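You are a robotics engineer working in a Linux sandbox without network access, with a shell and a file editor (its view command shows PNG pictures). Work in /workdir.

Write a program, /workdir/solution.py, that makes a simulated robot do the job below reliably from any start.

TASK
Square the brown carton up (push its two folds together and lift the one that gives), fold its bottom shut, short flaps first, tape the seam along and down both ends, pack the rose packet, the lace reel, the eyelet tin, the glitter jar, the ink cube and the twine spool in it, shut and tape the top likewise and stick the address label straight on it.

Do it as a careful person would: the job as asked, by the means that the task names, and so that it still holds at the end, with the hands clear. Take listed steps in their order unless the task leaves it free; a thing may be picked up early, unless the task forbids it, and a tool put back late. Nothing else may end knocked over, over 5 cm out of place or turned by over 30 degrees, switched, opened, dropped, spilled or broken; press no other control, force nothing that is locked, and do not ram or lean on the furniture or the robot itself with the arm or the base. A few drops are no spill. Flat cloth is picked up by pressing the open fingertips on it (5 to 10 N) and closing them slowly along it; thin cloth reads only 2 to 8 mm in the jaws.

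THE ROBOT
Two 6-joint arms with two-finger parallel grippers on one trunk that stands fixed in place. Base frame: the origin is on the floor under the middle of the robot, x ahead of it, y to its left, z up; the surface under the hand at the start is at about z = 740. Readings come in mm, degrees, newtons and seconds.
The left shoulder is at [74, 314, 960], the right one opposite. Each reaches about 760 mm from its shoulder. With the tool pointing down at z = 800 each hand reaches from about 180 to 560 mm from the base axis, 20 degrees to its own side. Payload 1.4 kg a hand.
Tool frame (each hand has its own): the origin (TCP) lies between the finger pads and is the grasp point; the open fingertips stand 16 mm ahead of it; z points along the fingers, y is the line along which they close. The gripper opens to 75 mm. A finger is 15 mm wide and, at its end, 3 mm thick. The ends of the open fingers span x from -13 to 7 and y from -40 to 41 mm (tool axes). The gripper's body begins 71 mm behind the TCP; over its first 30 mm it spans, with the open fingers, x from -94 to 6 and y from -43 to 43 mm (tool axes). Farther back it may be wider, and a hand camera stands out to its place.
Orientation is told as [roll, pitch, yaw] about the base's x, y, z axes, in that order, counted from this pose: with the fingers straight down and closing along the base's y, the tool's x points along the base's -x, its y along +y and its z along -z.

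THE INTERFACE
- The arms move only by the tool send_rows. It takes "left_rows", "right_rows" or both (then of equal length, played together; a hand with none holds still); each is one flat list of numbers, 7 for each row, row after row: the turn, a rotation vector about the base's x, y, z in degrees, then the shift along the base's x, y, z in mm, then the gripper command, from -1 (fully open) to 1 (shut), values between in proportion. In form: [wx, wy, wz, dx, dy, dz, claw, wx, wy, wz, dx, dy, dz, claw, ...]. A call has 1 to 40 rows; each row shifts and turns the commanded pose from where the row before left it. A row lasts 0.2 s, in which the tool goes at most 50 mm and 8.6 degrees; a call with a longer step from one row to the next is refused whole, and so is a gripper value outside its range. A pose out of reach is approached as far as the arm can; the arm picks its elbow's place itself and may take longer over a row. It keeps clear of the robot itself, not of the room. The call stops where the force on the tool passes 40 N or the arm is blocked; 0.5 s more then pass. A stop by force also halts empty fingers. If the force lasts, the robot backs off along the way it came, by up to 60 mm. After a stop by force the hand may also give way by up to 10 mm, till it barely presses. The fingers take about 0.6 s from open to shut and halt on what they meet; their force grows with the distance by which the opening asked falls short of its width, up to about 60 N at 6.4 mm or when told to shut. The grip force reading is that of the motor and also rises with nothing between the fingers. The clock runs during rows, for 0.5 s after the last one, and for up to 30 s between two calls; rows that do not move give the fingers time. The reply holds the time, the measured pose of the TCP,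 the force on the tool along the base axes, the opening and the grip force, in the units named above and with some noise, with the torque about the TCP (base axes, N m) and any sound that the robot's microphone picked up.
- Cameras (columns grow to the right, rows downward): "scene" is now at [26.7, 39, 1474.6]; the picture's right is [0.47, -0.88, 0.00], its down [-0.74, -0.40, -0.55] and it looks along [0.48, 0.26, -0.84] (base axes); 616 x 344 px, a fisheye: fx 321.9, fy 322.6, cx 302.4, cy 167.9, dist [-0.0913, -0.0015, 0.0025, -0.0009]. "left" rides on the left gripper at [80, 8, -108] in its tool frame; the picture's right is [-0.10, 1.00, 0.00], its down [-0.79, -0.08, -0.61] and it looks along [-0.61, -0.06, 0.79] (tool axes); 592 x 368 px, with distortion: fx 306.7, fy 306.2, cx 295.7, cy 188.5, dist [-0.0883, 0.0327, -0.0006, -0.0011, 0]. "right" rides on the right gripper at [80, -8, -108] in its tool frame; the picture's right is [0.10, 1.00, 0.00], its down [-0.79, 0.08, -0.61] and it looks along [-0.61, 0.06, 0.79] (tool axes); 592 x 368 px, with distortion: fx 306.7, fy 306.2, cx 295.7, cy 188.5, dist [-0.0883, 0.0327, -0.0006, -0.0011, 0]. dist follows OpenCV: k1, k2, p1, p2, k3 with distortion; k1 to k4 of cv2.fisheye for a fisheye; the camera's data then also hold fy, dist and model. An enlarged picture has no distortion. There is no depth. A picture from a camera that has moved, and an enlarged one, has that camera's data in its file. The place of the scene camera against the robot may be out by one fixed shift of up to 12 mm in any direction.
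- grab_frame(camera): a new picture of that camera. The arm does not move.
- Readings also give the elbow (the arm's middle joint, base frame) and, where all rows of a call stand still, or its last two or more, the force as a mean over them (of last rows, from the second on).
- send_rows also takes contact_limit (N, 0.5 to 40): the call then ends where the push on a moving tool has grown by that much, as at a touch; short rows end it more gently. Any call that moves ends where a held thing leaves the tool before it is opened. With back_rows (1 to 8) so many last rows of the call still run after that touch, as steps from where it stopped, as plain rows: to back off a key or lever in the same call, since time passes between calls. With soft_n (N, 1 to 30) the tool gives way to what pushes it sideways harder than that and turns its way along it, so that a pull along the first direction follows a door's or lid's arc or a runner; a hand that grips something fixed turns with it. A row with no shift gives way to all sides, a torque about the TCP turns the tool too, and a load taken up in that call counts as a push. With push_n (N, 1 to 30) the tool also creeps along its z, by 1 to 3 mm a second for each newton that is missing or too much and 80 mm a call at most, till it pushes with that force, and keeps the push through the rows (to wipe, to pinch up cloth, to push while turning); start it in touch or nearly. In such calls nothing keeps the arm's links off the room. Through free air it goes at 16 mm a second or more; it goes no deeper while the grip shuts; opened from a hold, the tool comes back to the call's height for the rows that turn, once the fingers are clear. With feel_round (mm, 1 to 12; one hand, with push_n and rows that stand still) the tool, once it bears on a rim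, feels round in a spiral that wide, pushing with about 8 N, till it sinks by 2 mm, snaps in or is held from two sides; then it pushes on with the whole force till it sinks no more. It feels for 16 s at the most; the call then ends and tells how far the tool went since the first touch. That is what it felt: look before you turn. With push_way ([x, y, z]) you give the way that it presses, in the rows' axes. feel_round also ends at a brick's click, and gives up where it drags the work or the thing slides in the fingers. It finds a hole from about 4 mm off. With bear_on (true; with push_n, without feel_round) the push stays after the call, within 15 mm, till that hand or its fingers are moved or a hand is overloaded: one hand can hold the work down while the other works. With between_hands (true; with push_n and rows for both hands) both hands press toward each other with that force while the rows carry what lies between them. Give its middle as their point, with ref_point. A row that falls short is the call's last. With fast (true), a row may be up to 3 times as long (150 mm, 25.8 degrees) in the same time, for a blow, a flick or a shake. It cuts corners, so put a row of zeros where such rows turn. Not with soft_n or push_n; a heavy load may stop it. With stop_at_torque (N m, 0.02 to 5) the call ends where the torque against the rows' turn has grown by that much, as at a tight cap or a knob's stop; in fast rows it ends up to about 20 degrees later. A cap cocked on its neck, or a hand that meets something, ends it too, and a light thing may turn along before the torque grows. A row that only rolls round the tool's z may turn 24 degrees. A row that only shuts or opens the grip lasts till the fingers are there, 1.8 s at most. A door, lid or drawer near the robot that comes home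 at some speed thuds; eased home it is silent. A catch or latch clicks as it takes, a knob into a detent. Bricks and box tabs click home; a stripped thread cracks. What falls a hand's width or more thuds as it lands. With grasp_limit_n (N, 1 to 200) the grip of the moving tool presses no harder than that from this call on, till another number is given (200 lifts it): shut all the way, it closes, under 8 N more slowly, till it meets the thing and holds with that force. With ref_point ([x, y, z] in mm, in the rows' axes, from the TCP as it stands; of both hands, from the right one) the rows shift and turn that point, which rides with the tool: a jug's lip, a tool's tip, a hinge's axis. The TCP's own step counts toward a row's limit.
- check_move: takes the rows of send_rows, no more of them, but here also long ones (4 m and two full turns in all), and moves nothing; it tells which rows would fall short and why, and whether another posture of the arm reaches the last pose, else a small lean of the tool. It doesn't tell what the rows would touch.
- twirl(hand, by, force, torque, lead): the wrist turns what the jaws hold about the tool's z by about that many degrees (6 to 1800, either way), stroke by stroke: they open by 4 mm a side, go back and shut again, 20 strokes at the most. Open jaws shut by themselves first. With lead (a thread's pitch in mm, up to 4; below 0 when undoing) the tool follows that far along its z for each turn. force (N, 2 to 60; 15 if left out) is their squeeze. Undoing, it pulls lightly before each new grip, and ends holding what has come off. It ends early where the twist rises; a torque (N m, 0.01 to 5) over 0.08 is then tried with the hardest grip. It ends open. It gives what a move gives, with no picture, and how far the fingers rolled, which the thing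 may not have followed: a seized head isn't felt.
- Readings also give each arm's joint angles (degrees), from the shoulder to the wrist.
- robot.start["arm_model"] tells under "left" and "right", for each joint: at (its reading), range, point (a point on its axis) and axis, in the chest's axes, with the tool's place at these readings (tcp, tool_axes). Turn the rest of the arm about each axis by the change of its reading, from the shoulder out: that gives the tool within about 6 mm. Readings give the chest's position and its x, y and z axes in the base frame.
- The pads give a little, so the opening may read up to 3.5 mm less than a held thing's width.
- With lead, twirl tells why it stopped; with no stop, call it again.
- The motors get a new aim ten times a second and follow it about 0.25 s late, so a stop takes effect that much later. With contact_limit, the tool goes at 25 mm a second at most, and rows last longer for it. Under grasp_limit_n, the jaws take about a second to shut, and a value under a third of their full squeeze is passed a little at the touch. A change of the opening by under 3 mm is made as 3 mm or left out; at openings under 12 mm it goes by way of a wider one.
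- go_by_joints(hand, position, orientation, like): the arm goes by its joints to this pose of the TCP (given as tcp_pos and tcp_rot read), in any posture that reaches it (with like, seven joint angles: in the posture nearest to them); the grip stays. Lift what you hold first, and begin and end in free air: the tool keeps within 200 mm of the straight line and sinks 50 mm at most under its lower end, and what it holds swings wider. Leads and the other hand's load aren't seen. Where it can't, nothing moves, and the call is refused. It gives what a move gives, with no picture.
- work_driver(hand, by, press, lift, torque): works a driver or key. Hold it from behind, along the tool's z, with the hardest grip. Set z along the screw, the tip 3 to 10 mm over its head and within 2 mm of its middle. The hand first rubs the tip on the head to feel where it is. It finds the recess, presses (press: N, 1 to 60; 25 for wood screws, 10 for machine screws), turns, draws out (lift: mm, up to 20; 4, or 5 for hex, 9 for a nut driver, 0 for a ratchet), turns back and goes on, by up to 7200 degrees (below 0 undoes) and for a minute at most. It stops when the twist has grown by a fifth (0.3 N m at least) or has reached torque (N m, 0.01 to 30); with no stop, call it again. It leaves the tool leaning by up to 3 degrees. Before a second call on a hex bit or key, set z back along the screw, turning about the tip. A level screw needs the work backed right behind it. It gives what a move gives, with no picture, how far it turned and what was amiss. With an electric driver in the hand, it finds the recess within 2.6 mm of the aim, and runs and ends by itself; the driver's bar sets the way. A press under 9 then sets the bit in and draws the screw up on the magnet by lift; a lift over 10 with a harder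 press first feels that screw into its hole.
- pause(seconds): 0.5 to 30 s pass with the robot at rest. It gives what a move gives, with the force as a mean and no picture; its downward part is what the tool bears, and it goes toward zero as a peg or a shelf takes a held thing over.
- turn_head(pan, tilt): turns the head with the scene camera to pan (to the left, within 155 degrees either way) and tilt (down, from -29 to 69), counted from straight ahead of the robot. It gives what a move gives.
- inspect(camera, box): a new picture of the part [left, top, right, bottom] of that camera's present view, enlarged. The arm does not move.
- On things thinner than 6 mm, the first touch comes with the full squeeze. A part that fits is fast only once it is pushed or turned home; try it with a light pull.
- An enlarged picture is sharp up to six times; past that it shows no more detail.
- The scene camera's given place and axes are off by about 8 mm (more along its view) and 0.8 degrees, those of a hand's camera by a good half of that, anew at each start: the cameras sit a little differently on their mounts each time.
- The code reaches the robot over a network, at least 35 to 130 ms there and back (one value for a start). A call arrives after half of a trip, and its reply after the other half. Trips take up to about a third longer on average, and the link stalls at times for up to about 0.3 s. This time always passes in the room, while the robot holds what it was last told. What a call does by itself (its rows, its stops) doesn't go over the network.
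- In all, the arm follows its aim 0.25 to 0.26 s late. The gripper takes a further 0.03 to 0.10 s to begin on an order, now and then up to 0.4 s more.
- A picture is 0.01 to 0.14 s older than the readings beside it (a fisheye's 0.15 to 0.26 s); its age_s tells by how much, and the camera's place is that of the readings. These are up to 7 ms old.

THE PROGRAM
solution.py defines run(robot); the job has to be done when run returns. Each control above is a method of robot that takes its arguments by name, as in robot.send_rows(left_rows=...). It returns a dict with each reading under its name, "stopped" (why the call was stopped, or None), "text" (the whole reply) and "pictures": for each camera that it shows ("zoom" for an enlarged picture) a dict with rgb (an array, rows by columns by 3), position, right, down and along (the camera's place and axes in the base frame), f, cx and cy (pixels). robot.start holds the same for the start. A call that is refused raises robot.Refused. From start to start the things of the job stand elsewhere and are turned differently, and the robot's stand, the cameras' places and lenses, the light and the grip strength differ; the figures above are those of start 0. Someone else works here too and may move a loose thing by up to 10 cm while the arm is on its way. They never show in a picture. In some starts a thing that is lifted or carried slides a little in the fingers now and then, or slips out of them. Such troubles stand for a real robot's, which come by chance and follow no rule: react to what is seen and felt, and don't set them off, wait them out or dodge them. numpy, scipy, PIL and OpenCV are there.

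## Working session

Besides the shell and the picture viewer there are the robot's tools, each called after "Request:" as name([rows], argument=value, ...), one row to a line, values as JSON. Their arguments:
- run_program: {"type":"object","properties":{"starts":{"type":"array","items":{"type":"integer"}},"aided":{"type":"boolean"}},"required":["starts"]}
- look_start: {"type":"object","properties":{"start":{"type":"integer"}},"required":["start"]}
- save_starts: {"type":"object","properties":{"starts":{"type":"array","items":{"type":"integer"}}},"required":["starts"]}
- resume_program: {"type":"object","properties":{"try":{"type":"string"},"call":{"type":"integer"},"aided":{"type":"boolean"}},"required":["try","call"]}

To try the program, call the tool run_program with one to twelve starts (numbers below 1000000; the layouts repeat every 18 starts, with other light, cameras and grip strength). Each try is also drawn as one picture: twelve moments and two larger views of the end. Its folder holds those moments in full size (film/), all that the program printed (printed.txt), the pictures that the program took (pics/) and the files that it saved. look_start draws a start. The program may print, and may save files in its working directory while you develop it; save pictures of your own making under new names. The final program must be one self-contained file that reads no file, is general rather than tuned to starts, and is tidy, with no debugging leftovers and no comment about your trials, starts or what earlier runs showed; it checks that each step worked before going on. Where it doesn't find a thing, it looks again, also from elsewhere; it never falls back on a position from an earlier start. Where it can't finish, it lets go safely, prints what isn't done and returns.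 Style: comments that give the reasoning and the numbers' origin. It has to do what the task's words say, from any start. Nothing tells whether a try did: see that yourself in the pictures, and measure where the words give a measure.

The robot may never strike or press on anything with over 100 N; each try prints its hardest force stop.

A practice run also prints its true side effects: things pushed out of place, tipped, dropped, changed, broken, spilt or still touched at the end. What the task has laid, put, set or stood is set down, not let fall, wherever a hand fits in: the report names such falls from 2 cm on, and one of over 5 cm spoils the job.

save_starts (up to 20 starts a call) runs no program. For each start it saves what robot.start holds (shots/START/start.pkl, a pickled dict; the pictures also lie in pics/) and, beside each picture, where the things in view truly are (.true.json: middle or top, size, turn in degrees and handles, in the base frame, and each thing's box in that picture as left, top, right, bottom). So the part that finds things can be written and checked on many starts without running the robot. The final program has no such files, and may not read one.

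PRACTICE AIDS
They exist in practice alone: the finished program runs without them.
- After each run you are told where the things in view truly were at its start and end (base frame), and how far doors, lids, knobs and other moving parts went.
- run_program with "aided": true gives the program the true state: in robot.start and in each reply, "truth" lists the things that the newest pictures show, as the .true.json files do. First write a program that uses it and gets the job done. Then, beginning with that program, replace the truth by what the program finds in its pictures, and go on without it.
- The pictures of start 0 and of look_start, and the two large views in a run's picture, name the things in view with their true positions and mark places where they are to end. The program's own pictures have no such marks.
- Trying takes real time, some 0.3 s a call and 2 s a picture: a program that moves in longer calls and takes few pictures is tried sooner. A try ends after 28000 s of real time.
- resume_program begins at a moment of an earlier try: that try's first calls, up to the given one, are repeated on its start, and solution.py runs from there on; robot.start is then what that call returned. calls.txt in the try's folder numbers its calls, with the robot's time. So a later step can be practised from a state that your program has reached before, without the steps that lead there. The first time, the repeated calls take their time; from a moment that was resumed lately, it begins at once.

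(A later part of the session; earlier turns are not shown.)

```bash
cd /workdir; cat src/01_head.py src/02_arm.py src/03_rig.py
```

```text
"""Erects a flat carton, tapes its bottom, packs six things, tapes its top and labels it.

Units are mm, degrees and newtons, in the robot's base frame.  The program has four layers:
the arms (kinematics and an error model), the rig (moves, with collision checks), the eyes
(models fitted to pictures, which also calibrate arms and cameras) and the job's steps.
"""
import contextlib
import copy
import functools
import itertools

import cv2
import numpy as np
from scipy.ndimage import gaussian_filter1d
from scipy.spatial.transform import Rotation

EX, EY, EZ = np.eye(3)
ZERO = np.zeros(3)
TABLE = 740.0


class Trouble(Exception):
    """A step did not work out; the message says what was seen or felt."""


# ------------------------------------------------------------------------------- geometry

def vec(*values):
    return np.array(values, float)


def norm(v):
    return np.linalg.norm(v, axis=-1)


def unit(v):
    return v / norm(v)[..., None]


def spin(turn_vector):
    """Rotation matrix (or matrices) for a rotation vector in degrees."""
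    return Rotation.from_rotvec(np.radians(turn_vector)).as_matrix()


def turn(axis, degrees):
    return spin(np.multiply.outer(degrees, axis))


def turn_between(start, end):
    """Rotation vector, in degrees, that takes one set of axes to another."""
    return np.degrees(Rotation.from_matrix(end @ start.T).as_rotvec())


def sin(degrees):
    return np.sin(np.radians(degrees))


def cos(degrees):
    return np.cos(np.radians(degrees))


def heading(yaw):
    return vec(cos(yaw), sin(yaw), 0)


def yaw_of(v):
    return float(np.degrees(np.arctan2(v[1], v[0])))


def wrap(degrees, period=360):
    return (degrees + period / 2) % period - period / 2


def at_height(point, z):
    return vec(point[0], point[1], z)


def grid(*ticks):
    return np.stack(np.meshgrid(*ticks, indexing="ij"), -1).astype(float)


def tool_axes(along, camera_side):
    """Tool axes with the fingers along one direction and the camera toward another."""
    z = unit(along)
    x = unit(camera_side - (camera_side @ z) * z)
    return np.c_[x, np.cross(z, x), z]


def leaning(toward, lean, camera_side=None):
    """Fingers that point down and, by `lean`, toward a level direction; camera underneath."""
    along = toward * sin(lean) - EZ * cos(lean)
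    return tool_axes(along, -toward if camera_side is None else camera_side)


class Place:
    """A frame on the table: u along a thing, v to the left of that, z the height as it is."""

    def __init__(self, centre, yaw):
        self.centre, self.yaw = at_height(centre, 0), float(yaw)
        self.u, self.v = heading(yaw), heading(yaw + 90)
        self.axes = np.c_[self.u, self.v, EZ]

    def __call__(self, u, v, z):
        return self.centre + self.axes @ vec(u, v, z)

    def moved(self, values):
        """Shifted by x and y, and turned."""
        return Place(self.centre + at_height(values, 0), self.yaw + values[2])

    def off(self, other):
        """Distance and turn to another place."""
        return norm(other.centre - self.centre), abs(wrap(other.yaw - self.yaw))


class Block:
    """A box in space: something to keep clear of, or a plate of the carton."""

    def __init__(self, centre, axes, half):
        self.centre, self.axes, self.half = centre, axes, np.asarray(half, float)

    def distance(self, points):
        beyond = np.abs((points - self.centre) @ self.axes) - self.half
        return norm(np.maximum(beyond, 0)) + np.minimum(beyond.max(-1), 0)

    def entry(self, origin, rays):
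        """How far along each ray from `origin` the box begins; infinite for a miss."""
        start = (origin - self.centre) @ self.axes
        slope = 1 / (rays @ self.axes + 1e-12)
        a, b = (-self.half - start) * slope, (self.half - start) * slope
        near, far = np.minimum(a, b).max(-1), np.maximum(a, b).min(-1)
        return np.where((near <= far) & (near > 0), near, np.inf)


# ----------------------------------------------------------------------------------- arms

# The left arm as robot.start["arm_model"] gives it, at the joint angles REFERENCE: a point
# on each joint's axis, then the middle between the fingertips.  The right arm mirrors it.
REFERENCE = vec(0, 0, 90, 0, 90, 0)
JOINT_POINTS = vec((60, 300, 919), (80, 300, 960), (80, 300, 1224), (325, 300, 1284),
                   (399, 300, 1284), (434, 300, 1284), (581.3, 300, 1240))
TOOL_AT_REFERENCE = vec((0, 0, 1), (0, 1, 0), (-1, 0, 0))
LOWEST, HIGHEST = vec(-148, -88, 2, -88, 2, -118), vec(173, 118, 175, 88, 178, 118)
TIP_AHEAD = 16.0                      # of the TCP; all aims here are for the fingertips
FULL_OPEN = 75.0
PARKED = vec(-65, 0, 85, 80, 90, 0)   # swung outward, off the scene camera's view of the work

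# Degrees per N m.  GIVE is how far a joint's reading yields to a load (measured by pressing
# on the table); SAG is the bending beyond the reading, a first guess for the calibration.
GIVE = vec(0.1, 0.1, 0.15, 2.6, 3.8, 5.0)
SAG = vec(0.04, 0.04, 0.05, 0.3, 0.5, 0.4)
PLAY = vec(0, 0, 0, 0.17, 0.17, 0)    # degrees that the wrist's gears shift when a load turns over
LINK_MASSES = (1.47, 0.98, 0.47, 0.4, 0.8)     # kg, upper arm to gripper


class Aim:
    """Where a hand is to rest, and the force and torque that it exerts there."""

    def __init__(self, tip, axes, force=ZERO, torque=ZERO):
        self.tip, self.axes, self.force, self.torque = tip, axes, force, torque

    def pushing(self, force, point=None):
        """The same aim with one more force, exerted at `point` or else at the tips."""
        lever = ZERO if point is None else (point - self.tip) / 1000
        return Aim(self.tip, self.axes, self.force + force, self.torque + np.cross(lever, force))

    def shifted(self, shift):
        return Aim(self.tip + shift, self.axes, self.force, self.torque)

    def back(self, distance):
        return Aim(self.tip - distance * self.axes[:, 2], self.axes)

    def slack(self):
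        return Aim(self.tip, self.axes)

    def toward(self, other, share):
        def mix(a, b):
            return a + share * (b - a)
        axes = spin(share * turn_between(self.axes, other.axes)) @ self.axes
        return Aim(mix(self.tip, other.tip), axes, mix(self.force, other.force),
                   mix(self.torque, other.torque))


def finger_offset(axes, which):
    """From the middle between the open fingertips to the tip on the tool's +y or -y side."""
    return axes @ vec(-3, 39 * which, 0)


def finger_aim(point, axes, which):
    return Aim(point - finger_offset(axes, which), axes)


class Arm:
    """One arm.  True joint angles are the readings plus offsets plus bending under load."""

    def __init__(self, name, side):
        self.name, self.side = name, side
        self.points = JOINT_POINTS * vec(1, side, 1)
        self.pivots = vec((0, 0, -side), EY, EY, EY, (0, 0, side), (-side, 0, 0))
        self.offsets, self.sag = np.zeros(6), SAG.copy()
        self.trunk = np.eye(3), ZERO  # turn and shift from the robot's own frame to the true one
        self.reading = None           # joint angles as last read
        self.told = None              # TCP and axes as last commanded
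        self.aim = None
        self.trim = np.zeros(6)       # added to commands against joint friction
        self.jaws = FULL_OPEN         # opening asked for
        self.width = FULL_OPEN        # opening as read
        self.release()

    def take(self, balls, put_back=None):
        """Notes what the hand carries, as balls (tool x, y, z and radius), and how to be rid of it."""
        self.cargo, self.put_back = balls, put_back

    def release(self):
        self.take(np.zeros((0, 4)))

    def chain(self, joints, as_read=False):
        """Fingertip, tool axes, joint points and joint axes, for one posture or many."""
        joints = np.asarray(joints) - REFERENCE
        turned, shift = (np.eye(3), ZERO) if as_read else self.trunk
        axes = np.broadcast_to(turned, joints.shape[:-1] + (3, 3))
        point = np.broadcast_to(turned @ self.points[0] + shift, joints.shape[:-1] + (3,))
        points, pivots = [], []
        for i in range(6):
            points.append(point)
            pivots.append(axes @ self.pivots[i])
            axes = axes @ turn(self.pivots[i], joints[..., i])
            point = point + axes @ (self.points[i + 1] - self.points[i])
        return point, axes @ TOOL_AT_REFERENCE, np.stack(points, -2), np.stack(pivots, -2)

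    def solve(self, tip, axes, as_read=False):
        """Joint angles for a pose, and the degrees left to the nearest limit of reach."""
        if not as_read:
            tip, axes = (tip - self.trunk[1]) @ self.trunk[0], self.trunk[0].T @ axes
        wrist = tip - axes @ vec(44, 0, 182.3) - at_height(self.points[0], 960)
        swing = yaw_of(wrist)
        along = turn(EZ, -swing) @ axes[:, 2]
        sideways = np.degrees(np.arcsin(np.clip(along[1], -1, 1)))
        dip = (np.degrees(np.arctan2(-along[2], along[0])) + 90) % 360 - 90
        out, up = np.hypot(*wrist[:2]) - 20 - 74 * cos(dip), wrist[2] + 74 * sin(dip)
        upper, fore = 264.0, np.hypot(245, 60)
        bend = np.arccos(np.clip((out**2 + up**2 - upper**2 - fore**2) / (2 * upper * fore), -1, 1))
        shoulder = np.degrees(np.arctan2(out, up)
                              - np.arctan2(fore * np.sin(bend), upper + fore * np.cos(bend)))
        elbow = np.degrees(bend + np.arctan2(60, 245))
        rest = (turn(EZ, swing) @ turn(EY, dip) @ turn(EZ, sideways)).T @ axes @ TOOL_AT_REFERENCE.T
        roll = np.degrees(np.arctan2(rest[2, 1], rest[1, 1]))
        joints = vec(-self.side * swing, shoulder, elbow, dip - shoulder - elbow + 90,
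                     90 + self.side * sideways, -self.side * roll)
        stretch_left = (upper + fore - np.hypot(out, up)) / 2
        return joints, min((joints - LOWEST).min(), (HIGHEST - joints).min(), stretch_left)

    def torques(self, joints, aim=None):
        """Joint torques (N m) from the arm's own weight, and from what the hand exerts."""
        tip, axes, points, pivots = self.chain(joints)
        middles = [(points[i] + points[i + 1]) / 2 for i in (1, 2, 3)]
        middles += [0.3 * points[4] + 0.7 * points[5], tip - axes @ vec(35, 0, 116)]
        weight = np.zeros((6, 3))
        for i, (mass, middle) in enumerate(zip(LINK_MASSES, middles)):
            weight[:i + 2] += np.cross(middle - points[:i + 2], -9.81 * mass * EZ) / 1000
        exerted = ZERO if aim is None else np.cross(tip - points, aim.force) / 1000 + aim.torque
        return (pivots * weight).sum(1), (pivots * exerted).sum(1)

    def error(self, load):
        """True joint angles less their readings, under these torques."""
        return self.offsets + self.sag * load + PLAY * np.tanh(load / 0.1)

    def command(self, joints, aim):
        """What to ask of the soft joints so that they truly rest at `joints` under a load."""
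        weight, exerted = self.torques(joints, aim)
        return joints - self.error(weight - exerted) + GIVE * exerted + self.trim

    @property
    def load(self):
        return np.subtract(*self.torques(self.reading, self.aim))

    @property
    def joints(self):
        return self.reading + self.error(self.load)

    @property
    def pose(self):
        return Aim(*self.chain(self.joints)[:2])

    @property
    def lag(self):
        """How far the fingertips stand from their aim."""
        return self.pose.tip - self.aim.tip

    def compliance(self):
        """Millimetres that the fingertips yield to a newton, as a matrix."""
        tip, _, points, pivots = self.chain(self.joints)
        levers = np.cross(pivots, tip - points)
        return levers.T @ (levers * np.radians(GIVE)[:, None]) / 1000

    def balls(self, joints, width=None):
        """Centres and radii of balls that cover the arm from the elbow on, with its cargo."""
        tip, axes, points, pivots = self.chain(joints)
        half = (self.width if width is None else width) / 2
        hand = [(80, 8 * self.side, -124, 22), (35, 0, -124, 16), (-44, 0, -122, 38)]
        for s in (-1, 1):
            hand += [(-5, s * (half + 2), -8, 10), (-14, s * (half + 7), -35, 20),
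                     (-18, s * (half + 8), -65, 23), (-62, s * (half + 8), -68, 23),
                     (-18, s * 22, -88, 25), (-70, s * 22, -88, 25)]
        hand = np.r_[vec(*hand), self.cargo]
        elbow, wrist = points[..., 2:3, :], points[..., 3:4, :]
        forearm = elbow + vec(0, 0.35, 0.7)[:, None] * (wrist - elbow)
        motor = points[..., 4:5, :] + 72 * self.side * pivots[..., 4:5, :]     # the fifth joint's juts out
        in_hand = tip[..., None, :] + hand[:, :3] @ np.swapaxes(axes, -1, -2)
        return (np.concatenate([forearm, points[..., 3:, :], motor, in_hand], -2),
                np.r_[52, 48, 46, 42, 32, 38, 38, hand[:, 3]])

    def body_gap(self, joints):
        """Room to the robot's own base plate, mast and shoulders, as check_move reckons it."""
        tip, axes, points, _ = self.chain(joints, as_read=True)
        hand = vec((-44, 0, -126), (80, 8 * self.side, -124), (-90, 0, -76), (0, 0, 0),
                   (-44, 43, -86), (-44, -43, -86))
        centres = np.concatenate([points[..., 2:4, :].mean(-2, keepdims=True), points[..., 3:, :],
                                  tip[..., None, :] + hand @ np.swapaxes(axes, -1, -2)], -2)
        x, y, z = np.moveaxis(centres, -1, 0)
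        plate = (np.hypot(np.maximum(x - 174, 0), np.maximum(z - 853, 0))
                 + np.minimum(np.maximum(x - 174, z - 853), 0))
        mast = np.hypot(x + 35, y) - 32
        shoulder = np.hypot(np.hypot(x - 60, np.abs(y) - 300), np.maximum(z - 980, 0)) - np.where(y * self.side > 0, 66, 110)
        radii = vec(49, 33, 19, 37, 35, 16, 13, 18, 28, 28)
        return (np.minimum(np.minimum(plate, mast), shoulder) - radii).min(-1)

    def room(self, *aims):
        """The least that any of the aims leaves to a joint's limit (degrees) or the body (mm)."""
        least = np.inf
        for aim in aims:
            joints, margin = self.solve(aim.tip, aim.axes)
            if margin > 0:
                asked = self.command(joints, aim) - self.trim
                margin = min(margin, (asked - LOWEST).min(), (HIGHEST - asked).min(),
                             self.body_gap(asked) - 5)
            least = min(least, margin)
        return least


# ---------------------------------------------------------------------------------- moves

ROW_SHIFT, ROW_TURN = 45.0, 8.0       # just inside what one row of send_rows may do
CLUTTER = TABLE + 80                  # nothing that lies on the table is taller than this


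def read_pose(reply, arm):
    turned = Rotation.from_euler("xyz", reply[arm.name + "_tcp_rot"], degrees=True)
    return vec(*reply[arm.name + "_tcp_pos"]), turned.as_matrix() * vec(-1, 1, -1)


class Rig:
    """Moves the two arms to aims in the true frame, and keeps track of what they were told."""

    def __init__(self, robot):
        self.robot = robot
        self.left, self.right = self.arms = Arm("left", 1), Arm("right", -1)
        self.obstacles = {}           # name: list of Blocks that travel keeps clear of
        self.terrain = None
        self.sounds = []
        self.read(robot.start)
        for arm in self.arms:
            self.forget_aim(arm)

    def read(self, reply):
        """Takes in a reply.  Joint angles come from the TCP's pose, which is read more finely."""
        for arm in self.arms:
            point, axes = read_pose(reply, arm)
            arm.reading = arm.solve(point + TIP_AHEAD * axes[:, 2], axes, as_read=True)[0]
            arm.width = reply[arm.name + "_gripper_width"]
        self.sounds += [line for line in reply.get("text", "").splitlines() if "heard" in line]
        self.reply = reply
        return reply

    def forget_aim(self, arm, told=None):
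        """After a stop the robot goes on from where the hand is, and so must we."""
        arm.told = told or read_pose(self.reply, arm)
        arm.aim, arm.trim = None, np.zeros(6)
        arm.aim = arm.pose

    def heard(self, word):
        return sum(line.count(word) for line in self.sounds)

    def send(self, commands, **options):
        """Plays joint commands, one a row, for one arm or both; False if the robot stopped."""
        poses = {}
        for arm, joints in commands.items():
            tips, axes = arm.chain(np.array(joints), as_read=True)[:2]
            poses[arm] = [arm.told] + list(zip(tips - TIP_AHEAD * axes[..., 2], axes))
        rows = {arm: [] for arm in commands}
        for i in range(len(joints)):
            steps = {arm: np.r_[turn_between(p[i][1], p[i + 1][1]), p[i + 1][0] - p[i][0]]
                     for arm, p in poses.items()}
            parts = 1 + int(max(max(norm(s[:3]) / ROW_TURN, norm(s[3:]) / ROW_SHIFT)
                                for s in steps.values()))
            for arm, step in steps.items():
                rows[arm] += [np.r_[step / parts, 1 - 2 * arm.jaws / FULL_OPEN]] * parts
        for first in range(0, len(rows[arm]), 40):
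            lists = {arm.name + "_rows": np.round(r[first:first + 40], 4).ravel().tolist()
                     for arm, r in rows.items()}
            reply = self.read(self.robot.send_rows(**lists, **options))
            if reply["stopped"] or "out of reach" in reply["text"]:
                for arm in commands:
                    self.forget_aim(arm)
                return False
        for arm in commands:
            arm.told = poses[arm][-1]
        return True

    def follow(self, paths, step=10, rest=0, may_stop=False, **options):
        """Takes hands in straight lines through lists of aims, in time with each other."""
        commands = {arm: [] for arm in paths}
        for i in range(max(map(len, paths.values()))):
            legs = {arm: (([arm.aim] + path)[min(i, len(path))], path[min(i, len(path) - 1)])
                    for arm, path in paths.items()}
            count = 1 + int(max(max(norm(b.tip - a.tip), 3 * norm(turn_between(a.axes, b.axes)),
                                    2 * norm(b.force - a.force)) for a, b in legs.values()) / step)
            for arm, (start, end) in legs.items():
                for k in range(1, count + 1):
                    aim = start.toward(end, k / count)
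                    joints, margin = arm.solve(aim.tip, aim.axes)
                    if margin < -1:
                        raise Trouble(f"the {arm.name} hand cannot reach {aim.tip.round()}")
                    commands[arm].append(np.clip(arm.command(joints, aim), LOWEST + 0.5, HIGHEST - 0.5))
        for arm, path in paths.items():
            arm.aim = path[-1]
            commands[arm] += commands[arm][-1:] * rest
        arrived = self.send(commands, **options)
        if not arrived and not may_stop:
            raise Trouble(f"a move was cut short ({self.reply['stopped'] or 'out of reach'})")
        return arrived

    def move(self, arm, *aims, **options):
        return self.follow({arm: list(aims)}, **options)

    def shift(self, arm, shift, **options):
        return self.move(arm, arm.aim.shifted(shift), **options)

    def settle(self, *arms, within=0.7):
        """Joint friction leaves a free hand a few mm off its aim: nudge the joints until not."""
        for _ in range(4):
            off = [arm for arm in arms if norm(arm.lag) > within]
            if not off:
                return
            for arm in off:
                missing = arm.solve(arm.aim.tip, arm.aim.axes)[0] - arm.joints
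                arm.trim = np.clip(arm.trim + 0.8 * missing, -3, 3)
            self.follow({arm: [arm.aim] for arm in off})

    def bear(self, arm, aim, force):
        """Presses on a surface that should lie at an aim; tells how far off it was met.

        The wrist is soft in one way only, so a hand that is told to go into a surface presses
        far harder than meant.  Hence it touches lightly first and takes that place for its aim.
        """
        self.move(arm, aim.shifted(2 * unit(force)).pushing(3 * unit(force)), step=3, rest=1)
        self.move(arm, Aim(arm.pose.tip, aim.axes).pushing(force), step=6, rest=1)
        return arm.aim.tip - aim.tip

    def lift_off(self, arm, shift):
        """Takes the force off a hand where it stands, so that it drags nothing along, and leaves."""
        here = Aim(arm.pose.tip, arm.aim.axes)
        self.move(arm, here, here.shifted(6 * unit(shift)), step=4)
        self.move(arm, here.shifted(shift), step=25)

    def back_off(self, arm):
        """Leaves whatever a hand is touching: back along its fingers and up, as far as it reaches."""
        here = arm.pose
        if np.abs(arm.joints - PARKED).max() > 5:
            way = [here.back(back).shifted(up * EZ) for back, up in ((0, 0), (25, 5), (50, 15), (75, 40), (75, 80))]
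            way = list(itertools.takewhile(lambda aim: arm.room(aim) > 0, way))
            if way:
                self.move(arm, *way, may_stop=True)

    def push_home(self, arm, most, within=2):
        """A hand that slides a load stays behind its aim: adds level force, up to `most`, till it is there."""
        for _ in range(5):
            if norm(arm.lag[:2]) < within or norm(arm.aim.force[:2]) > most:
                return
            missing = at_height(np.linalg.solve(arm.compliance()[:2, :2], -arm.lag[:2]), 0)
            self.move(arm, arm.aim.pushing(missing * min(1, 3 / norm(missing))), rest=1)

    def grip(self, arm, opening, force=200):
        """Sets the jaws and waits for them; returns the opening as read."""
        arm.jaws = opening
        self.move(arm, arm.aim, rest=5, grasp_limit_n=force)
        return arm.width

    def wait(self, seconds):
        self.read(self.robot.pause(seconds=seconds))

    def gaps(self, arm, joints, width=None, floor=CLUTTER, ignore=()):
        """Room between an arm, in one posture or many, and each thing that it must not touch."""
        centres, radii = arm.balls(joints, width)
        other = self.right if arm is self.left else self.left
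        others, other_radii = other.balls(other.joints)
        rooms = [(norm(centres[..., None, :] - others) - other_radii).min(-1), centres[..., 2] - floor]
        if self.terrain:
            rooms.append(self.terrain.distance(centres))
        rooms += [np.min([block.distance(centres) for block in blocks], 0)
                  for name, blocks in self.obstacles.items() if blocks and name not in ignore]
        return np.stack([(room - radii).min(-1) for room in rooms] + [arm.body_gap(joints)], -1)

    def gap(self, *args, **options):
        return self.gaps(*args, **options).min(-1)

    def route(self, arm, start, end, width):
        """A free path in joint space: trees grow from both ends till they meet, then corners are cut."""
        def apart(a, b):
            return norm((a - b) * (1, 1, 1, 0.5, 0.5, 0.3))

        def passable(a, b):
            # An end of the path may lie close to the work; the margin grows away from it.
            postures = np.linspace(a, b, 3 + int(apart(a, b) / 2.5))
            allowed = [rooms + apart(postures, e)[:, None] / 3 - 1 for e, rooms in ends]
            return (self.gaps(arm, postures, width) > np.minimum(np.minimum(*allowed), 12)).all()

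        def nearest(paths, posture):
            return paths[np.argmin(apart(np.array([path[-1] for path in paths]), posture))]

        ends = [(e, self.gaps(arm, e, width)) for e in (start, end)]
        if passable(start, end):
            return [start, end]
        random, trees = np.random.default_rng(0), ([[start]], [[end]])
        for i in range(3000):
            own, other = trees[i % 2], trees[1 - i % 2]
            target = start + random.random() * (end - start) + random.normal(size=6) * random.uniform(3, 45)
            target = np.clip(target, LOWEST + 6, HIGHEST - 6)
            path = nearest(own, target)
            way = path[-1] + (target - path[-1]) * min(1, random.uniform(5, 30) / apart(target, path[-1]))
            if passable(path[-1], way):
                own.append(path + [way])
                if passable(way, nearest(other, way)[-1]):
                    corners = (own[-1] + nearest(other, way)[::-1])[::-1 if i % 2 else 1]
                    break
        else:
            raise Trouble(f"the {arm.name} arm finds no free way")
        for _ in range(40):
            i = random.integers(1, max(len(corners) - 1, 2))
            if len(corners) > 2 and passable(corners[i - 1], corners[i + 1]):
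                del corners[i]
            elif len(corners) > 2:
                way = corners[i] + random.uniform(0.1, 0.5) * (corners[i + random.choice((-1, 1))] - corners[i])
                if passable(corners[i - 1], way) and passable(way, corners[i + 1]):
                    corners[i] = way
        return corners

    def travel(self, arm, aim, opening=None):
        """Swings an arm through free air to an aim, setting the jaws on the way."""
        end, margin = arm.solve(aim.tip, aim.axes)
        if margin < 0:
            raise Trouble(f"the {arm.name} hand cannot reach {aim.tip.round()}")
        start, before = arm.joints, arm.aim
        corners = self.route(arm, start, end, max(arm.width, opening or 0))
        postures = []
        for a, b in zip(corners, corners[1:]):
            tips, axes = arm.chain(np.linspace(a, b, 9))[:2]
            swing = max(norm(turn_between(axes[i], axes[i + 1])) for i in range(8))
            count = 1 + int(8 * max(norm(np.diff(tips, axis=0)).max() / 38, swing / 7))
            postures += list(np.linspace(a, b, count + 1)[1:])
        arm.jaws = arm.jaws if opening is None else opening
        arm.aim, arm.trim = aim, np.zeros(6)
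        commands = [np.clip(arm.command(joints, before.toward(aim, (i + 1) / len(postures))),
                            LOWEST + 0.5, HIGHEST - 0.5) for i, joints in enumerate(postures)]
        if not self.send({arm: commands + commands[-1:] * 2}):
            raise Trouble(f"the {arm.name} arm was stopped on its way")

    def park(self, *arms):
        for arm in arms or self.arms:
            if norm(arm.aim.force) > 2 and not len(arm.cargo):      # it is pressing on something
                self.back_off(arm)
            if np.abs(arm.joints - PARKED).max() > 5:
                self.travel(arm, Aim(*arm.chain(PARKED)[:2]))
```

```bash
cd /workdir; cat src/04_view.py src/05_carton.py src/06_eyes.py
```

```text
# ------------------------------------------------------------------------------- pictures

def sample(image, pixels):
    flat = np.clip(pixels.reshape(-1, 2), -9999, 9999).astype(np.float32)
    padded = np.resize(flat, (1 + len(flat) // 1000, 1000, 2))       # remap wants a small grid
    values = cv2.remap(image, padded, None, cv2.INTER_LINEAR, borderMode=cv2.BORDER_REPLICATE)
    return values.reshape(-1, *image.shape[2:])[:len(flat)].reshape(pixels.shape[:-1] + image.shape[2:])


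def hue(rgb):
    """Logarithms of red to green and of green to blue, which shade leaves alone, and of green."""
    logs = np.log(rgb.astype(np.float32) + 4)
    return np.concatenate([logs[..., :2] - logs[..., 1:], logs[..., 1:2]], -1)


def fit(residuals, values, spreads, scale, start=None, rounds=3):
    """Robust Gauss-Newton.  Values are drawn to `start` (or zero) as their spreads allow."""
    start = np.zeros(len(values)) if start is None else start
    for _ in range(rounds):
        r = residuals(values)
        slopes = np.array([(residuals(values + 1e-3 * nudge) - r) / 1e-3
                           for nudge in np.diag(spreads)]).T
        weights = 1 / (1 + (r / scale)**2)**2 / scale**2
        values = values - spreads * np.linalg.solve(
            slopes.T @ (slopes * weights[:, None]) + np.eye(len(values)),
            slopes.T @ (weights * r) + (values - start) / spreads)
    return values


class View:
    """A picture with its camera's lens and pose (axes: right, down, along)."""

    def __init__(self, picture):
        self.rgb = np.asarray(picture["rgb"])
        self.position = vec(*picture["position"])
        u, _, v = np.linalg.svd(np.c_[picture["right"], picture["down"], picture["along"]])
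        self.axes = u @ v
        self.focal = vec(picture["f"], picture.get("fy", picture["f"]))
        self.middle = vec(picture["cx"], picture["cy"])
        self.fisheye = picture.get("model") == "fisheye"
        self.bends = np.array(picture.get("dist", [0] * 5), float)
        self.size = vec(*self.rgb.shape[1::-1])

    def moved(self, rotation, shift):
        """The same picture after the camera's pose has been put through a rigid motion."""
        view = copy.copy(self)
        view.position, view.axes = rotation @ self.position + shift, rotation @ self.axes
        return view

    def nudged(self, values):
        """The same picture with the camera shifted, and turned where it stands."""
        view = copy.copy(self)
        view.position, view.axes = self.position + values[:3], spin(values[3:]) @ self.axes
        return view

    def pixels(self, points):
        local = (points - self.position) @ self.axes
        depth = np.maximum(local[..., 2], 0.4 * norm(local))   # keeps far-out points off the picture
        x, y, k = local[..., 0] / depth, local[..., 1] / depth, self.bends
        r2 = x * x + y * y
        if self.fisheye:
            t = np.arctan(np.sqrt(r2))
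            gain = t * np.polyval([k[3], k[2], k[1], k[0], 1], t * t) / (np.sqrt(r2) + 1e-12)
            x, y = x * gain, y * gain
        else:
            gain = np.polyval([k[4], k[1], k[0], 1], r2)
            x, y = (x * gain + 2 * k[2] * x * y + k[3] * (r2 + 2 * x * x),
                    y * gain + 2 * k[3] * x * y + k[2] * (r2 + 2 * y * y))
        return np.stack([x, y], -1) * self.focal + self.middle

    def rays(self, pixels):
        points = ((np.asarray(pixels, float) - self.middle) / self.focal).reshape(-1, 1, 2)
        if self.fisheye:
            points = cv2.fisheye.undistortPoints(points, np.eye(3), self.bends)
        elif self.bends.any():
            points = cv2.undistortPointsIter(points, np.eye(3), self.bends, None, None, (3, 20, 1e-7))
        return unit(np.c_[points.reshape(-1, 2), np.ones(len(points))] @ self.axes.T)

    def shows(self, points, border=5):
        pixels = self.pixels(points)
        ahead = unit(points - self.position) @ self.axes[:, 2] > 0.45
        return ahead & ((pixels > border) & (pixels < self.size - 1 - border)).all(-1)


# ----------------------------------------------------------------------------- the carton

# Measured in pictures: inner length and width, the board, the walls' heights and the flaps.
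LENGTH, WIDTH, BOARD = 240.0, 170.0, 3.5
LONG_WALL, SHORT_WALL, FLAP = 101.0, 94.0, 86.5
FLAP_SLIT = 3.0                       # each flap ends this far short of the corners


class Carton:
    """The carton as twelve plates.

    Lying, its place is the middle of the wall that it lies on, with u from the left fold to
    the right one and the bottom flaps at -v.  Standing, its place is its middle, u along it.
    `corner` is the angle between the walls at the left fold, `short` and `long` are how far
    the upper flaps are folded in; the lower ones are open or shut.  `on_end` is the standing
    carton after a quarter turn about v.
    """

    on_end = False

    def __init__(self, place, lying=False, corner=90.0, shut_below=False, short=(0, 0), long=(0, 0)):
        self.place, self.lying, self.corner, self.shut_below = place, lying, corner, shut_below
        self.short, self.long = tuple(short), tuple(long)

    def but(self, **changes):
        other = copy.copy(self)
        vars(other).update(changes)
        return other

    def varied(self, values):
        """Changed in x, y, yaw, the corner, the two short flaps and the two long ones."""
        return self.but(place=self.place.moved(values), corner=self.corner + values[3],
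                        short=tuple(self.short + values[4:6]), long=tuple(self.long + values[6:8]))

    @property
    def middle(self):
        """Height of the middle of the standing carton's walls."""
        return TABLE + LONG_WALL / 2 + (BOARD / 2 if self.shut_below else FLAP)

    @property
    def rim(self):
        """Height of the hinges of the upper long flaps."""
        return self.middle + LONG_WALL / 2

    @property
    def top(self):
        return self.rim + BOARD / 2

    def plates(self):
        u, v = self.place.u, self.place.v
        if self.lying:
            tube, side = -v, u * cos(self.corner) + EZ * sin(self.corner)
            first = self.place(-LENGTH / 2, 0, TABLE + BOARD)
        else:
            tube, side = EZ, u * cos(self.corner) + v * sin(self.corner)
            first = self.place(0, 0, self.middle) - u * LENGTH / 2 - side * WIDTH / 2
        corners = first + np.cumsum([ZERO, u * LENGTH, side * WIDTH, -u * LENGTH], 0)
        plates = []
        for i, folded in enumerate((self.long[0], self.short[1], self.long[1], self.short[0])):
            edge = corners[(i + 1) % 4] - corners[i]
            along, height = unit(edge), (LONG_WALL, SHORT_WALL)[i % 2]
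            outward = np.cross(along, tube)
            centre = corners[i] + edge / 2 + outward * BOARD / 2
            plates.append(Block(centre, np.c_[along, tube, outward], (norm(edge) / 2, height / 2, BOARD / 2)))
            for end, angle in ((1, folded), (-1, 90 * self.shut_below)):
                way = end * tube * cos(angle) - outward * sin(angle)
                plates.append(Block(centre + end * tube * height / 2 + way * FLAP / 2,
                                    np.c_[along, way, np.cross(along, way)],
                                    (norm(edge) / 2 - FLAP_SLIT, FLAP / 2, BOARD / 2)))
        if self.on_end:
            tipped, old, new = turn(v, 90), self.place(0, 0, self.middle), self.place(0, 0, TABLE + LENGTH / 2 + BOARD)
            return [Block(new + tipped @ (plate.centre - old), tipped @ plate.axes, plate.half) for plate in plates]
        return plates


def on_plates(plates, rows):
    """Rows of plate number, point, tangent and normal, taken from the plates' frames to the base's."""
    numbers = rows[:, 0].astype(int)
    axes = np.array([plate.axes for plate in plates])[numbers]
    points, tangents, normals = np.einsum("nij,nkj->kni", axes, rows[:, 1:].reshape(-1, 3, 3))
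    return points + np.array([plate.centre for plate in plates])[numbers], tangents, normals


# -------------------------------------------------------------------------------- cameras

HEAD = dict(pan=-4, tilt=60)          # the fisheye then takes in the whole table
CARTON_TINT = vec(0.39, 0.17)         # of the board, less that of the table in the same picture
TIP_CORNERS = vec((5.7, -39.6, 0), (5.7, 39.6, 0))     # of the open fingers, on the camera's side


def flat_outline(eye=vec(0, 0, 5000)):
    """Points (u, v, z) round the flat carton as seen from `eye`, and their outward normals."""
    fold = WIDTH - LENGTH / 2                           # where the two upper walls meet
    far, long, short = LENGTH / 2 + WIDTH, LONG_WALL / 2 + FLAP, SHORT_WALL / 2 + FLAP
    low, high = TABLE + 2 * BOARD, TABLE + 13.5         # the layers gape by 2 degrees
    left, right = -LENGTH / 2 + FLAP_SLIT, far - FLAP_SLIT
    lines = [((-LENGTH / 2, -42, low), (-LENGTH / 2, 42, low), -EX), ((far, -45, high), (far, 45, high), EX)]
    for s in (-1, 1):
        lines += [((fold + 8, s * long, high), (right - 5, s * long, high), s * EY),
                  ((right, s * 58, high), (right, s * (long - 5), high), EX),
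                  ((left, s * 55, low), (left, s * (short - 5), low), -EX),
                  ((left, s * short, low), (fold - 8, s * short, high), s * EY)]
    points, normals = [], []
    for a, b, normal in lines:
        for point in np.linspace(a, b, int(norm(vec(*a) - b) / 8))[1:]:
            # On the left half the long flap below sticks out, unless the short one hides it.
            below = vec(point[0], normal[1] * long, TABLE + BOARD)
            spread = [(p - eye) @ normal / (eye[2] - p[2]) for p in (point, below)]
            points.append(below if normal[1] and point[0] < fold and spread[1] > spread[0] else point)
            normals.append(normal)
    return np.array(points), np.array(normals)


def outline_misses(view, place, edges):
    """Pixels by which the model's outline misses the edges that were found."""
    outline, found, across = edges
    return ((view.pixels(place.centre + outline @ place.axes.T) - found) * across).sum(1)


def across_edges(view, points, tangents, normals):
    """Where model edge points fall in a picture, and the outward direction there."""
    pixels = view.pixels(points)
    along = unit(view.pixels(points + tangents) - pixels + 1e-9)
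    across = along[:, ::-1] * vec(-1, 1)
    outward = ((view.pixels(points + normals) - pixels) * across).sum(1)
    return pixels, across * np.where(outward < 0, -1, 1)[:, None]


def profiles(image, pixels, across, steps):
    """The image along short lines across edges, each the mean of three such lines."""
    lines = pixels[:, None] + steps[:, None] * across[:, None]
    along = (across[:, ::-1] * vec(-1, 1))[:, None]
    return sum(sample(image, lines + k * along) for k in (-1.5, 0, 1.5)) / 3


def steepest(slopes, steps, reach):
    """Offset and height of the highest peak of each row, favouring those near the middle."""
    best = np.clip(np.argmax(slopes * np.exp(-(steps / reach)**2 / 2), 1), 1, len(steps) - 2)
    a, b, c = (slopes[np.arange(len(best)), best + k] for k in (-1, 0, 1))
    part = np.clip((a - c) / (2 * np.minimum(a - 2 * b + c, -1e-6)), -1, 1)
    return steps[best] + part * (steps[1] - steps[0]), b


class Cameras:
    """Takes pictures and puts them in their true places; finds those places to begin with."""

    def __init__(self, rig):
        self.rig = rig
        self.errors = {name: np.zeros(6) for name in ("scene", "left", "right")}   # shift, turn
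        self.table_hues = {}
        self.latest = {}              # each camera's last whole picture, for aiming zooms

    def take(self, arm=None, around=None):
        """A picture from the scene camera or a hand's, enlarged round some points if given."""
        name, robot = arm.name if arm else "scene", self.rig.robot
        if around is None or arm or name not in self.latest:
            self.latest[name] = self.register(robot.grab_frame(camera=name)["pictures"][name], arm)
        whole = self.corrected(self.latest[name])
        if around is None:
            return whole
        pixels = whole.pixels(np.array(around))
        low = np.clip(pixels.min(0), 0, whole.size - 30)
        high = np.clip(pixels.max(0), low + 29, whole.size - 1)
        box = [int(side) for side in (*low, *high)]
        return self.corrected(self.register(robot.inspect(camera=name, box=box)["pictures"]["zoom"], arm))

    def register(self, picture, arm):
        view = View(picture)
        view.camera, view.arm = arm.name if arm else "scene", arm
        view.as_read = view.position, view.axes
        if arm:
            view.reading, view.load = arm.reading, arm.load
            view.tool = arm.chain(arm.reading, as_read=True)[:2]
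        return view

    def corrected(self, view):
        view, error = copy.copy(view), self.errors[view.camera]
        position, axes = view.as_read
        if view.arm is None:
            view.position, view.axes = position + error[:3], spin(error[3:]) @ axes
        else:
            arm, (read_tip, read_axes) = view.arm, view.tool
            tip, tool = arm.chain(view.reading + arm.error(view.load))[:2]
            view.position = tip + tool @ (read_axes.T @ (position - read_tip) + error[:3])
            view.axes = tool @ spin(error[3:]) @ read_axes.T @ axes
        return view

    def learn_table(self, views, points):
        """The table is the greenest thing that many of these points on it show."""
        hues = np.concatenate([hue(sample(view.rgb, view.pixels(points[view.shows(points)]))) for view in views])
        self.table_hues[views[0].camera] = np.median(hues[hues[:, 0] < np.percentile(hues[:, 0], 25) + 0.06], 0)

    def hues(self, view, rgb):
        """Hues in which the table is zero, so that a camera's colour cast and gain drop out."""
        return hue(rgb) - self.table_hues[view.camera]

    def is_table(self, view, rgb):
        return norm(self.hues(view, rgb)[..., :2]) < 0.12

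    def is_board(self, view, rgb):
        return norm(self.hues(view, rgb)[..., :2] - CARTON_TINT) < 0.2

    def plan_view(self, view, xs, ys, z=TABLE):
        """The picture laid out on a level plane: rows follow xs, columns ys."""
        points = grid(xs, ys, [z])[:, :, 0]
        return sample(view.rgb, view.pixels(points)) * view.shows(points, 1)[..., None]

    def find_flat_carton(self):
        """Slides and turns a rectangle over the board-coloured part of the table."""
        view = self.take()
        xs, ys = np.arange(0, 900, 4.0), np.arange(-800, 700, 4.0)
        if "scene" not in self.table_hues:
            spots = grid(np.arange(300, 620, 10), np.arange(-500, 360, 10), [TABLE])
            self.learn_table([view], spots.reshape(-1, 3))
        board = self.is_board(view, self.plan_view(view, xs, ys, TABLE + 8))
        cells = grid(np.arange(-280, 281, 4), np.arange(-280, 281, 4))
        half = vec(LENGTH + WIDTH, LONG_WALL + 2 * FLAP) / 2
        best = (0, None)
        for yaw in range(-178, 0, 2):                   # the bottom flaps face the robot
            beyond = (np.abs(cells @ Place(ZERO, yaw).axes[:2, :2]) - half).max(-1)
            pattern = np.select([beyond < 0, beyond < 25], [1, -1]) / (beyond < 0).sum()
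            scores = cv2.filter2D(board.astype(np.float32), -1, pattern.astype(np.float32),
                                  borderType=cv2.BORDER_CONSTANT)
            i, j = np.unravel_index(scores.argmax(), scores.shape)
            if scores[i, j] > best[0]:
                best = scores[i, j], Place(vec(xs[i], ys[j], 0) - heading(yaw) * WIDTH / 2, yaw)
        if best[0] < 0.6:
            raise Trouble("no flat carton is to be seen")
        return best[1]

    def flat_edges(self, view, place, reach):
        """Outline points of the flat carton, the pixels where they show, and the normals there."""
        outline, normals = flat_outline((view.position - place.centre) @ place.axes)
        points, normals = place.centre + outline @ place.axes.T, normals @ place.axes.T
        pixels, across = across_edges(view, points, np.cross(normals, EZ), normals)
        steps = np.arange(-reach - 2, reach + 2.1, 0.5)
        colours = profiles(view.rgb.astype(np.float32), pixels, across, steps)
        brown = colours[..., 0] - np.exp(self.table_hues[view.camera][0]) * colours[..., 1]
        offsets, _ = steepest(-gaussian_filter1d(brown, 2, order=1), steps, reach)
        found = pixels + offsets[:, None] * across
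        sides = profiles(view.rgb.astype(np.float32), found, across, vec(-4, 7))
        good = (view.shows(points, 10) & (np.abs(offsets) < reach)
                & self.is_board(view, sides[:, 0]) & self.is_table(view, sides[:, 1]))
        return outline[good], found[good], across[good]

    def viewpoints(self, arm, place, count):
        """Postures, as unlike as can be, in which a hand's camera sees much of the flat carton."""
        lens = self.register(self.rig.robot.start["pictures"][arm.name], None)
        start_tip, start_axes = read_pose(self.rig.robot.start, arm)
        start_tip = start_tip + TIP_AHEAD * start_axes[:, 2]
        outline, normals = flat_outline()
        outline = place.centre + outline @ place.axes.T
        random = np.random.default_rng(1)
        postures = random.uniform((-20, -20, 40, -10, 35, -105), (85, 70, 150, 80, 145, 105), (20000, 6))
        tips, axes = arm.chain(postures)[:2]
        near = (axes[:, 2, 2] < -0.4) & (tips[:, 2] < 1020) & (tips[:, 0] > 220) & (tips[:, 2] > 840)
        postures, tips, axes = postures[near], tips[near], axes[near]
        usable = []
        for i in np.flatnonzero(self.rig.gap(arm, postures, FULL_OPEN) > 25):
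            rotation = axes[i] @ start_axes.T
            view = lens.moved(rotation, tips[i] - rotation @ start_tip)
            seen = (view.shows(outline, 25) & (view.pixels(outline)[:, 1] < 175)    # above the fingers
                    & (norm(outline - view.position) < 520))
            if min((seen & (np.abs(normals[:, k]) > 0.5)).sum() for k in (0, 1)) >= 16:
                usable.append(postures[i])
        if len(usable) < count:
            raise Trouble(f"the {arm.name} hand's camera gets no view of the carton")
        usable, weights = np.array(usable), vec(1, 1, 1, 1, 1, 0.6)
        chosen, tour = [usable.mean(0)], [arm.joints]
        while len(chosen) <= count:
            apart = norm((usable[:, None] - chosen) * weights).min(1)
            chosen.append(usable[apart.argmax()])
        chosen = chosen[1:]
        while chosen:
            tour.append(chosen.pop(int(np.argmin(norm((chosen - tour[-1]) * weights)))))
        return tour[1:]

    def trace_flat(self, view, place):
        """The flat carton's edges in a view whose pose is still some degrees out; None if lost."""
        outline, normals = flat_outline()
        points, normals = place.centre + outline @ place.axes.T, normals @ place.axes.T
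        pixels, across = across_edges(view, points, np.cross(normals, EZ), normals)
        board = np.pad(self.is_board(view, view.rgb), 1).astype(np.float32)
        table = np.pad(self.is_table(view, view.rgb), 1).astype(np.float32)
        shifts = grid(np.arange(-90, 91, 3), np.arange(-90, 91, 3)).reshape(-1, 1, 2)
        scores = (sample(board, pixels - 9 * across + shifts) * sample(table, pixels + 9 * across + shifts)).sum(1)
        right, down = np.degrees(shifts[np.argmax(scores - norm(shifts[:, 0]) / 30), 0] / view.focal)
        view = view.nudged(np.r_[ZERO, view.axes @ vec(down, -right, 0)])
        values = np.zeros(6)
        for reach in (28, 20, 12, 6, 3, 3):
            edges = self.flat_edges(view.nudged(values), place, reach)
            if len(edges[0]) < 15:
                return None
            values = fit(lambda v: outline_misses(view.nudged(v), place, edges), values,
                         vec(25, 25, 25, 5, 5, 5), reach / 3, rounds=2)
        return edges if np.median(np.abs(outline_misses(view.nudged(values), place, edges))) < 0.5 else None

    def fingertip_pixels(self, views):
        """The open fingers' topmost points; only the fingers are dark in most of a hand's views."""
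        grey = np.percentile([view.rgb.mean(2) for view in views], 75, axis=0).astype(np.float32)
        found = []
        for expected in self.tip_pixels(views[0]):
            window = expected + grid(*[np.arange(-25, 25, 0.125)] * 2)[..., ::-1]
            patch = sample(grey, window)
            dark = patch < (np.percentile(patch, 5) + np.median(patch[:80])) / 2
            parts = cv2.connectedComponents(dark.astype(np.uint8))[1]
            finger = window[parts == np.bincount(parts[-1], dark[-1]).argmax()]
            top = finger[:, 1].min()
            found.append((finger[finger[:, 1] < top + 1, 0].mean(), top))
        return np.array(found)

    def tip_pixels(self, view):
        tip, tool = view.arm.chain(view.reading + view.arm.error(view.load))[:2]
        return self.corrected(view).pixels(tip + TIP_CORNERS @ tool.T)

    def calibrate(self, views, place):
        """Fits the flat carton's place and all errors of arms and cameras to its outline.

        The carton's known size and the table's height fix the scale and the level, and the
        two shoulders fix the rest.  Spreads are the errors that the robot's description gives.
        """
        def apply(values):
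            self.errors["scene"] = values[3:9]
            lean, chest = spin(vec(*values[9:11], 0)), vec(0, 0, 960)
            for arm, own in zip(self.rig.arms, values[12:].reshape(2, 3, 6)):
                arm.trunk = lean, chest - lean @ chest + values[11] * EZ
                arm.offsets, self.errors[arm.name], arm.sag = own[0], own[1], SAG + own[2]
            return place.moved(values)

        def misses(values):
            at = apply(values)
            return np.concatenate([outline_misses(self.corrected(view), at, edges) for view, edges in traced]
                                  + [(self.tip_pixels(view) - found).ravel() for view, found in tips] * 12)

        traced = [(view, self.trace_flat(self.corrected(view), place)) for view in views]
        traced = [(view, edges) for view, edges in traced if edges]
        for camera, least in (("scene", 1), ("left", 6), ("right", 6)):
            if sum(view.camera == camera for view, _ in traced) < least:
                raise Trouble(f"the {camera} camera does not make out the flat carton")
        by_hand = [[view for view in views if view.arm is arm] for arm in self.rig.arms]
        tips = [(own[0], self.fingertip_pixels(own)) for own in by_hand]
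        per_arm = [2] * 6 + [2] * 3 + [0.3] * 3 + [0.001, 0.02, 0.02, 0.06, 0.1, 0.001]
        spreads = vec(30, 30, 6, 9, 9, 9, 0.8, 0.8, 0.8, 0.5, 1, 4, *per_arm, *per_arm)
        values = np.zeros(len(spreads))
        for scale in (20, 5, 2, 1.5):
            values = fit(misses, values, spreads, scale, rounds=2)
        if np.median(np.abs(misses(values))) > 0.7:
            raise Trouble("the cameras' pictures of the flat carton do not agree")
        return apply(values)
```

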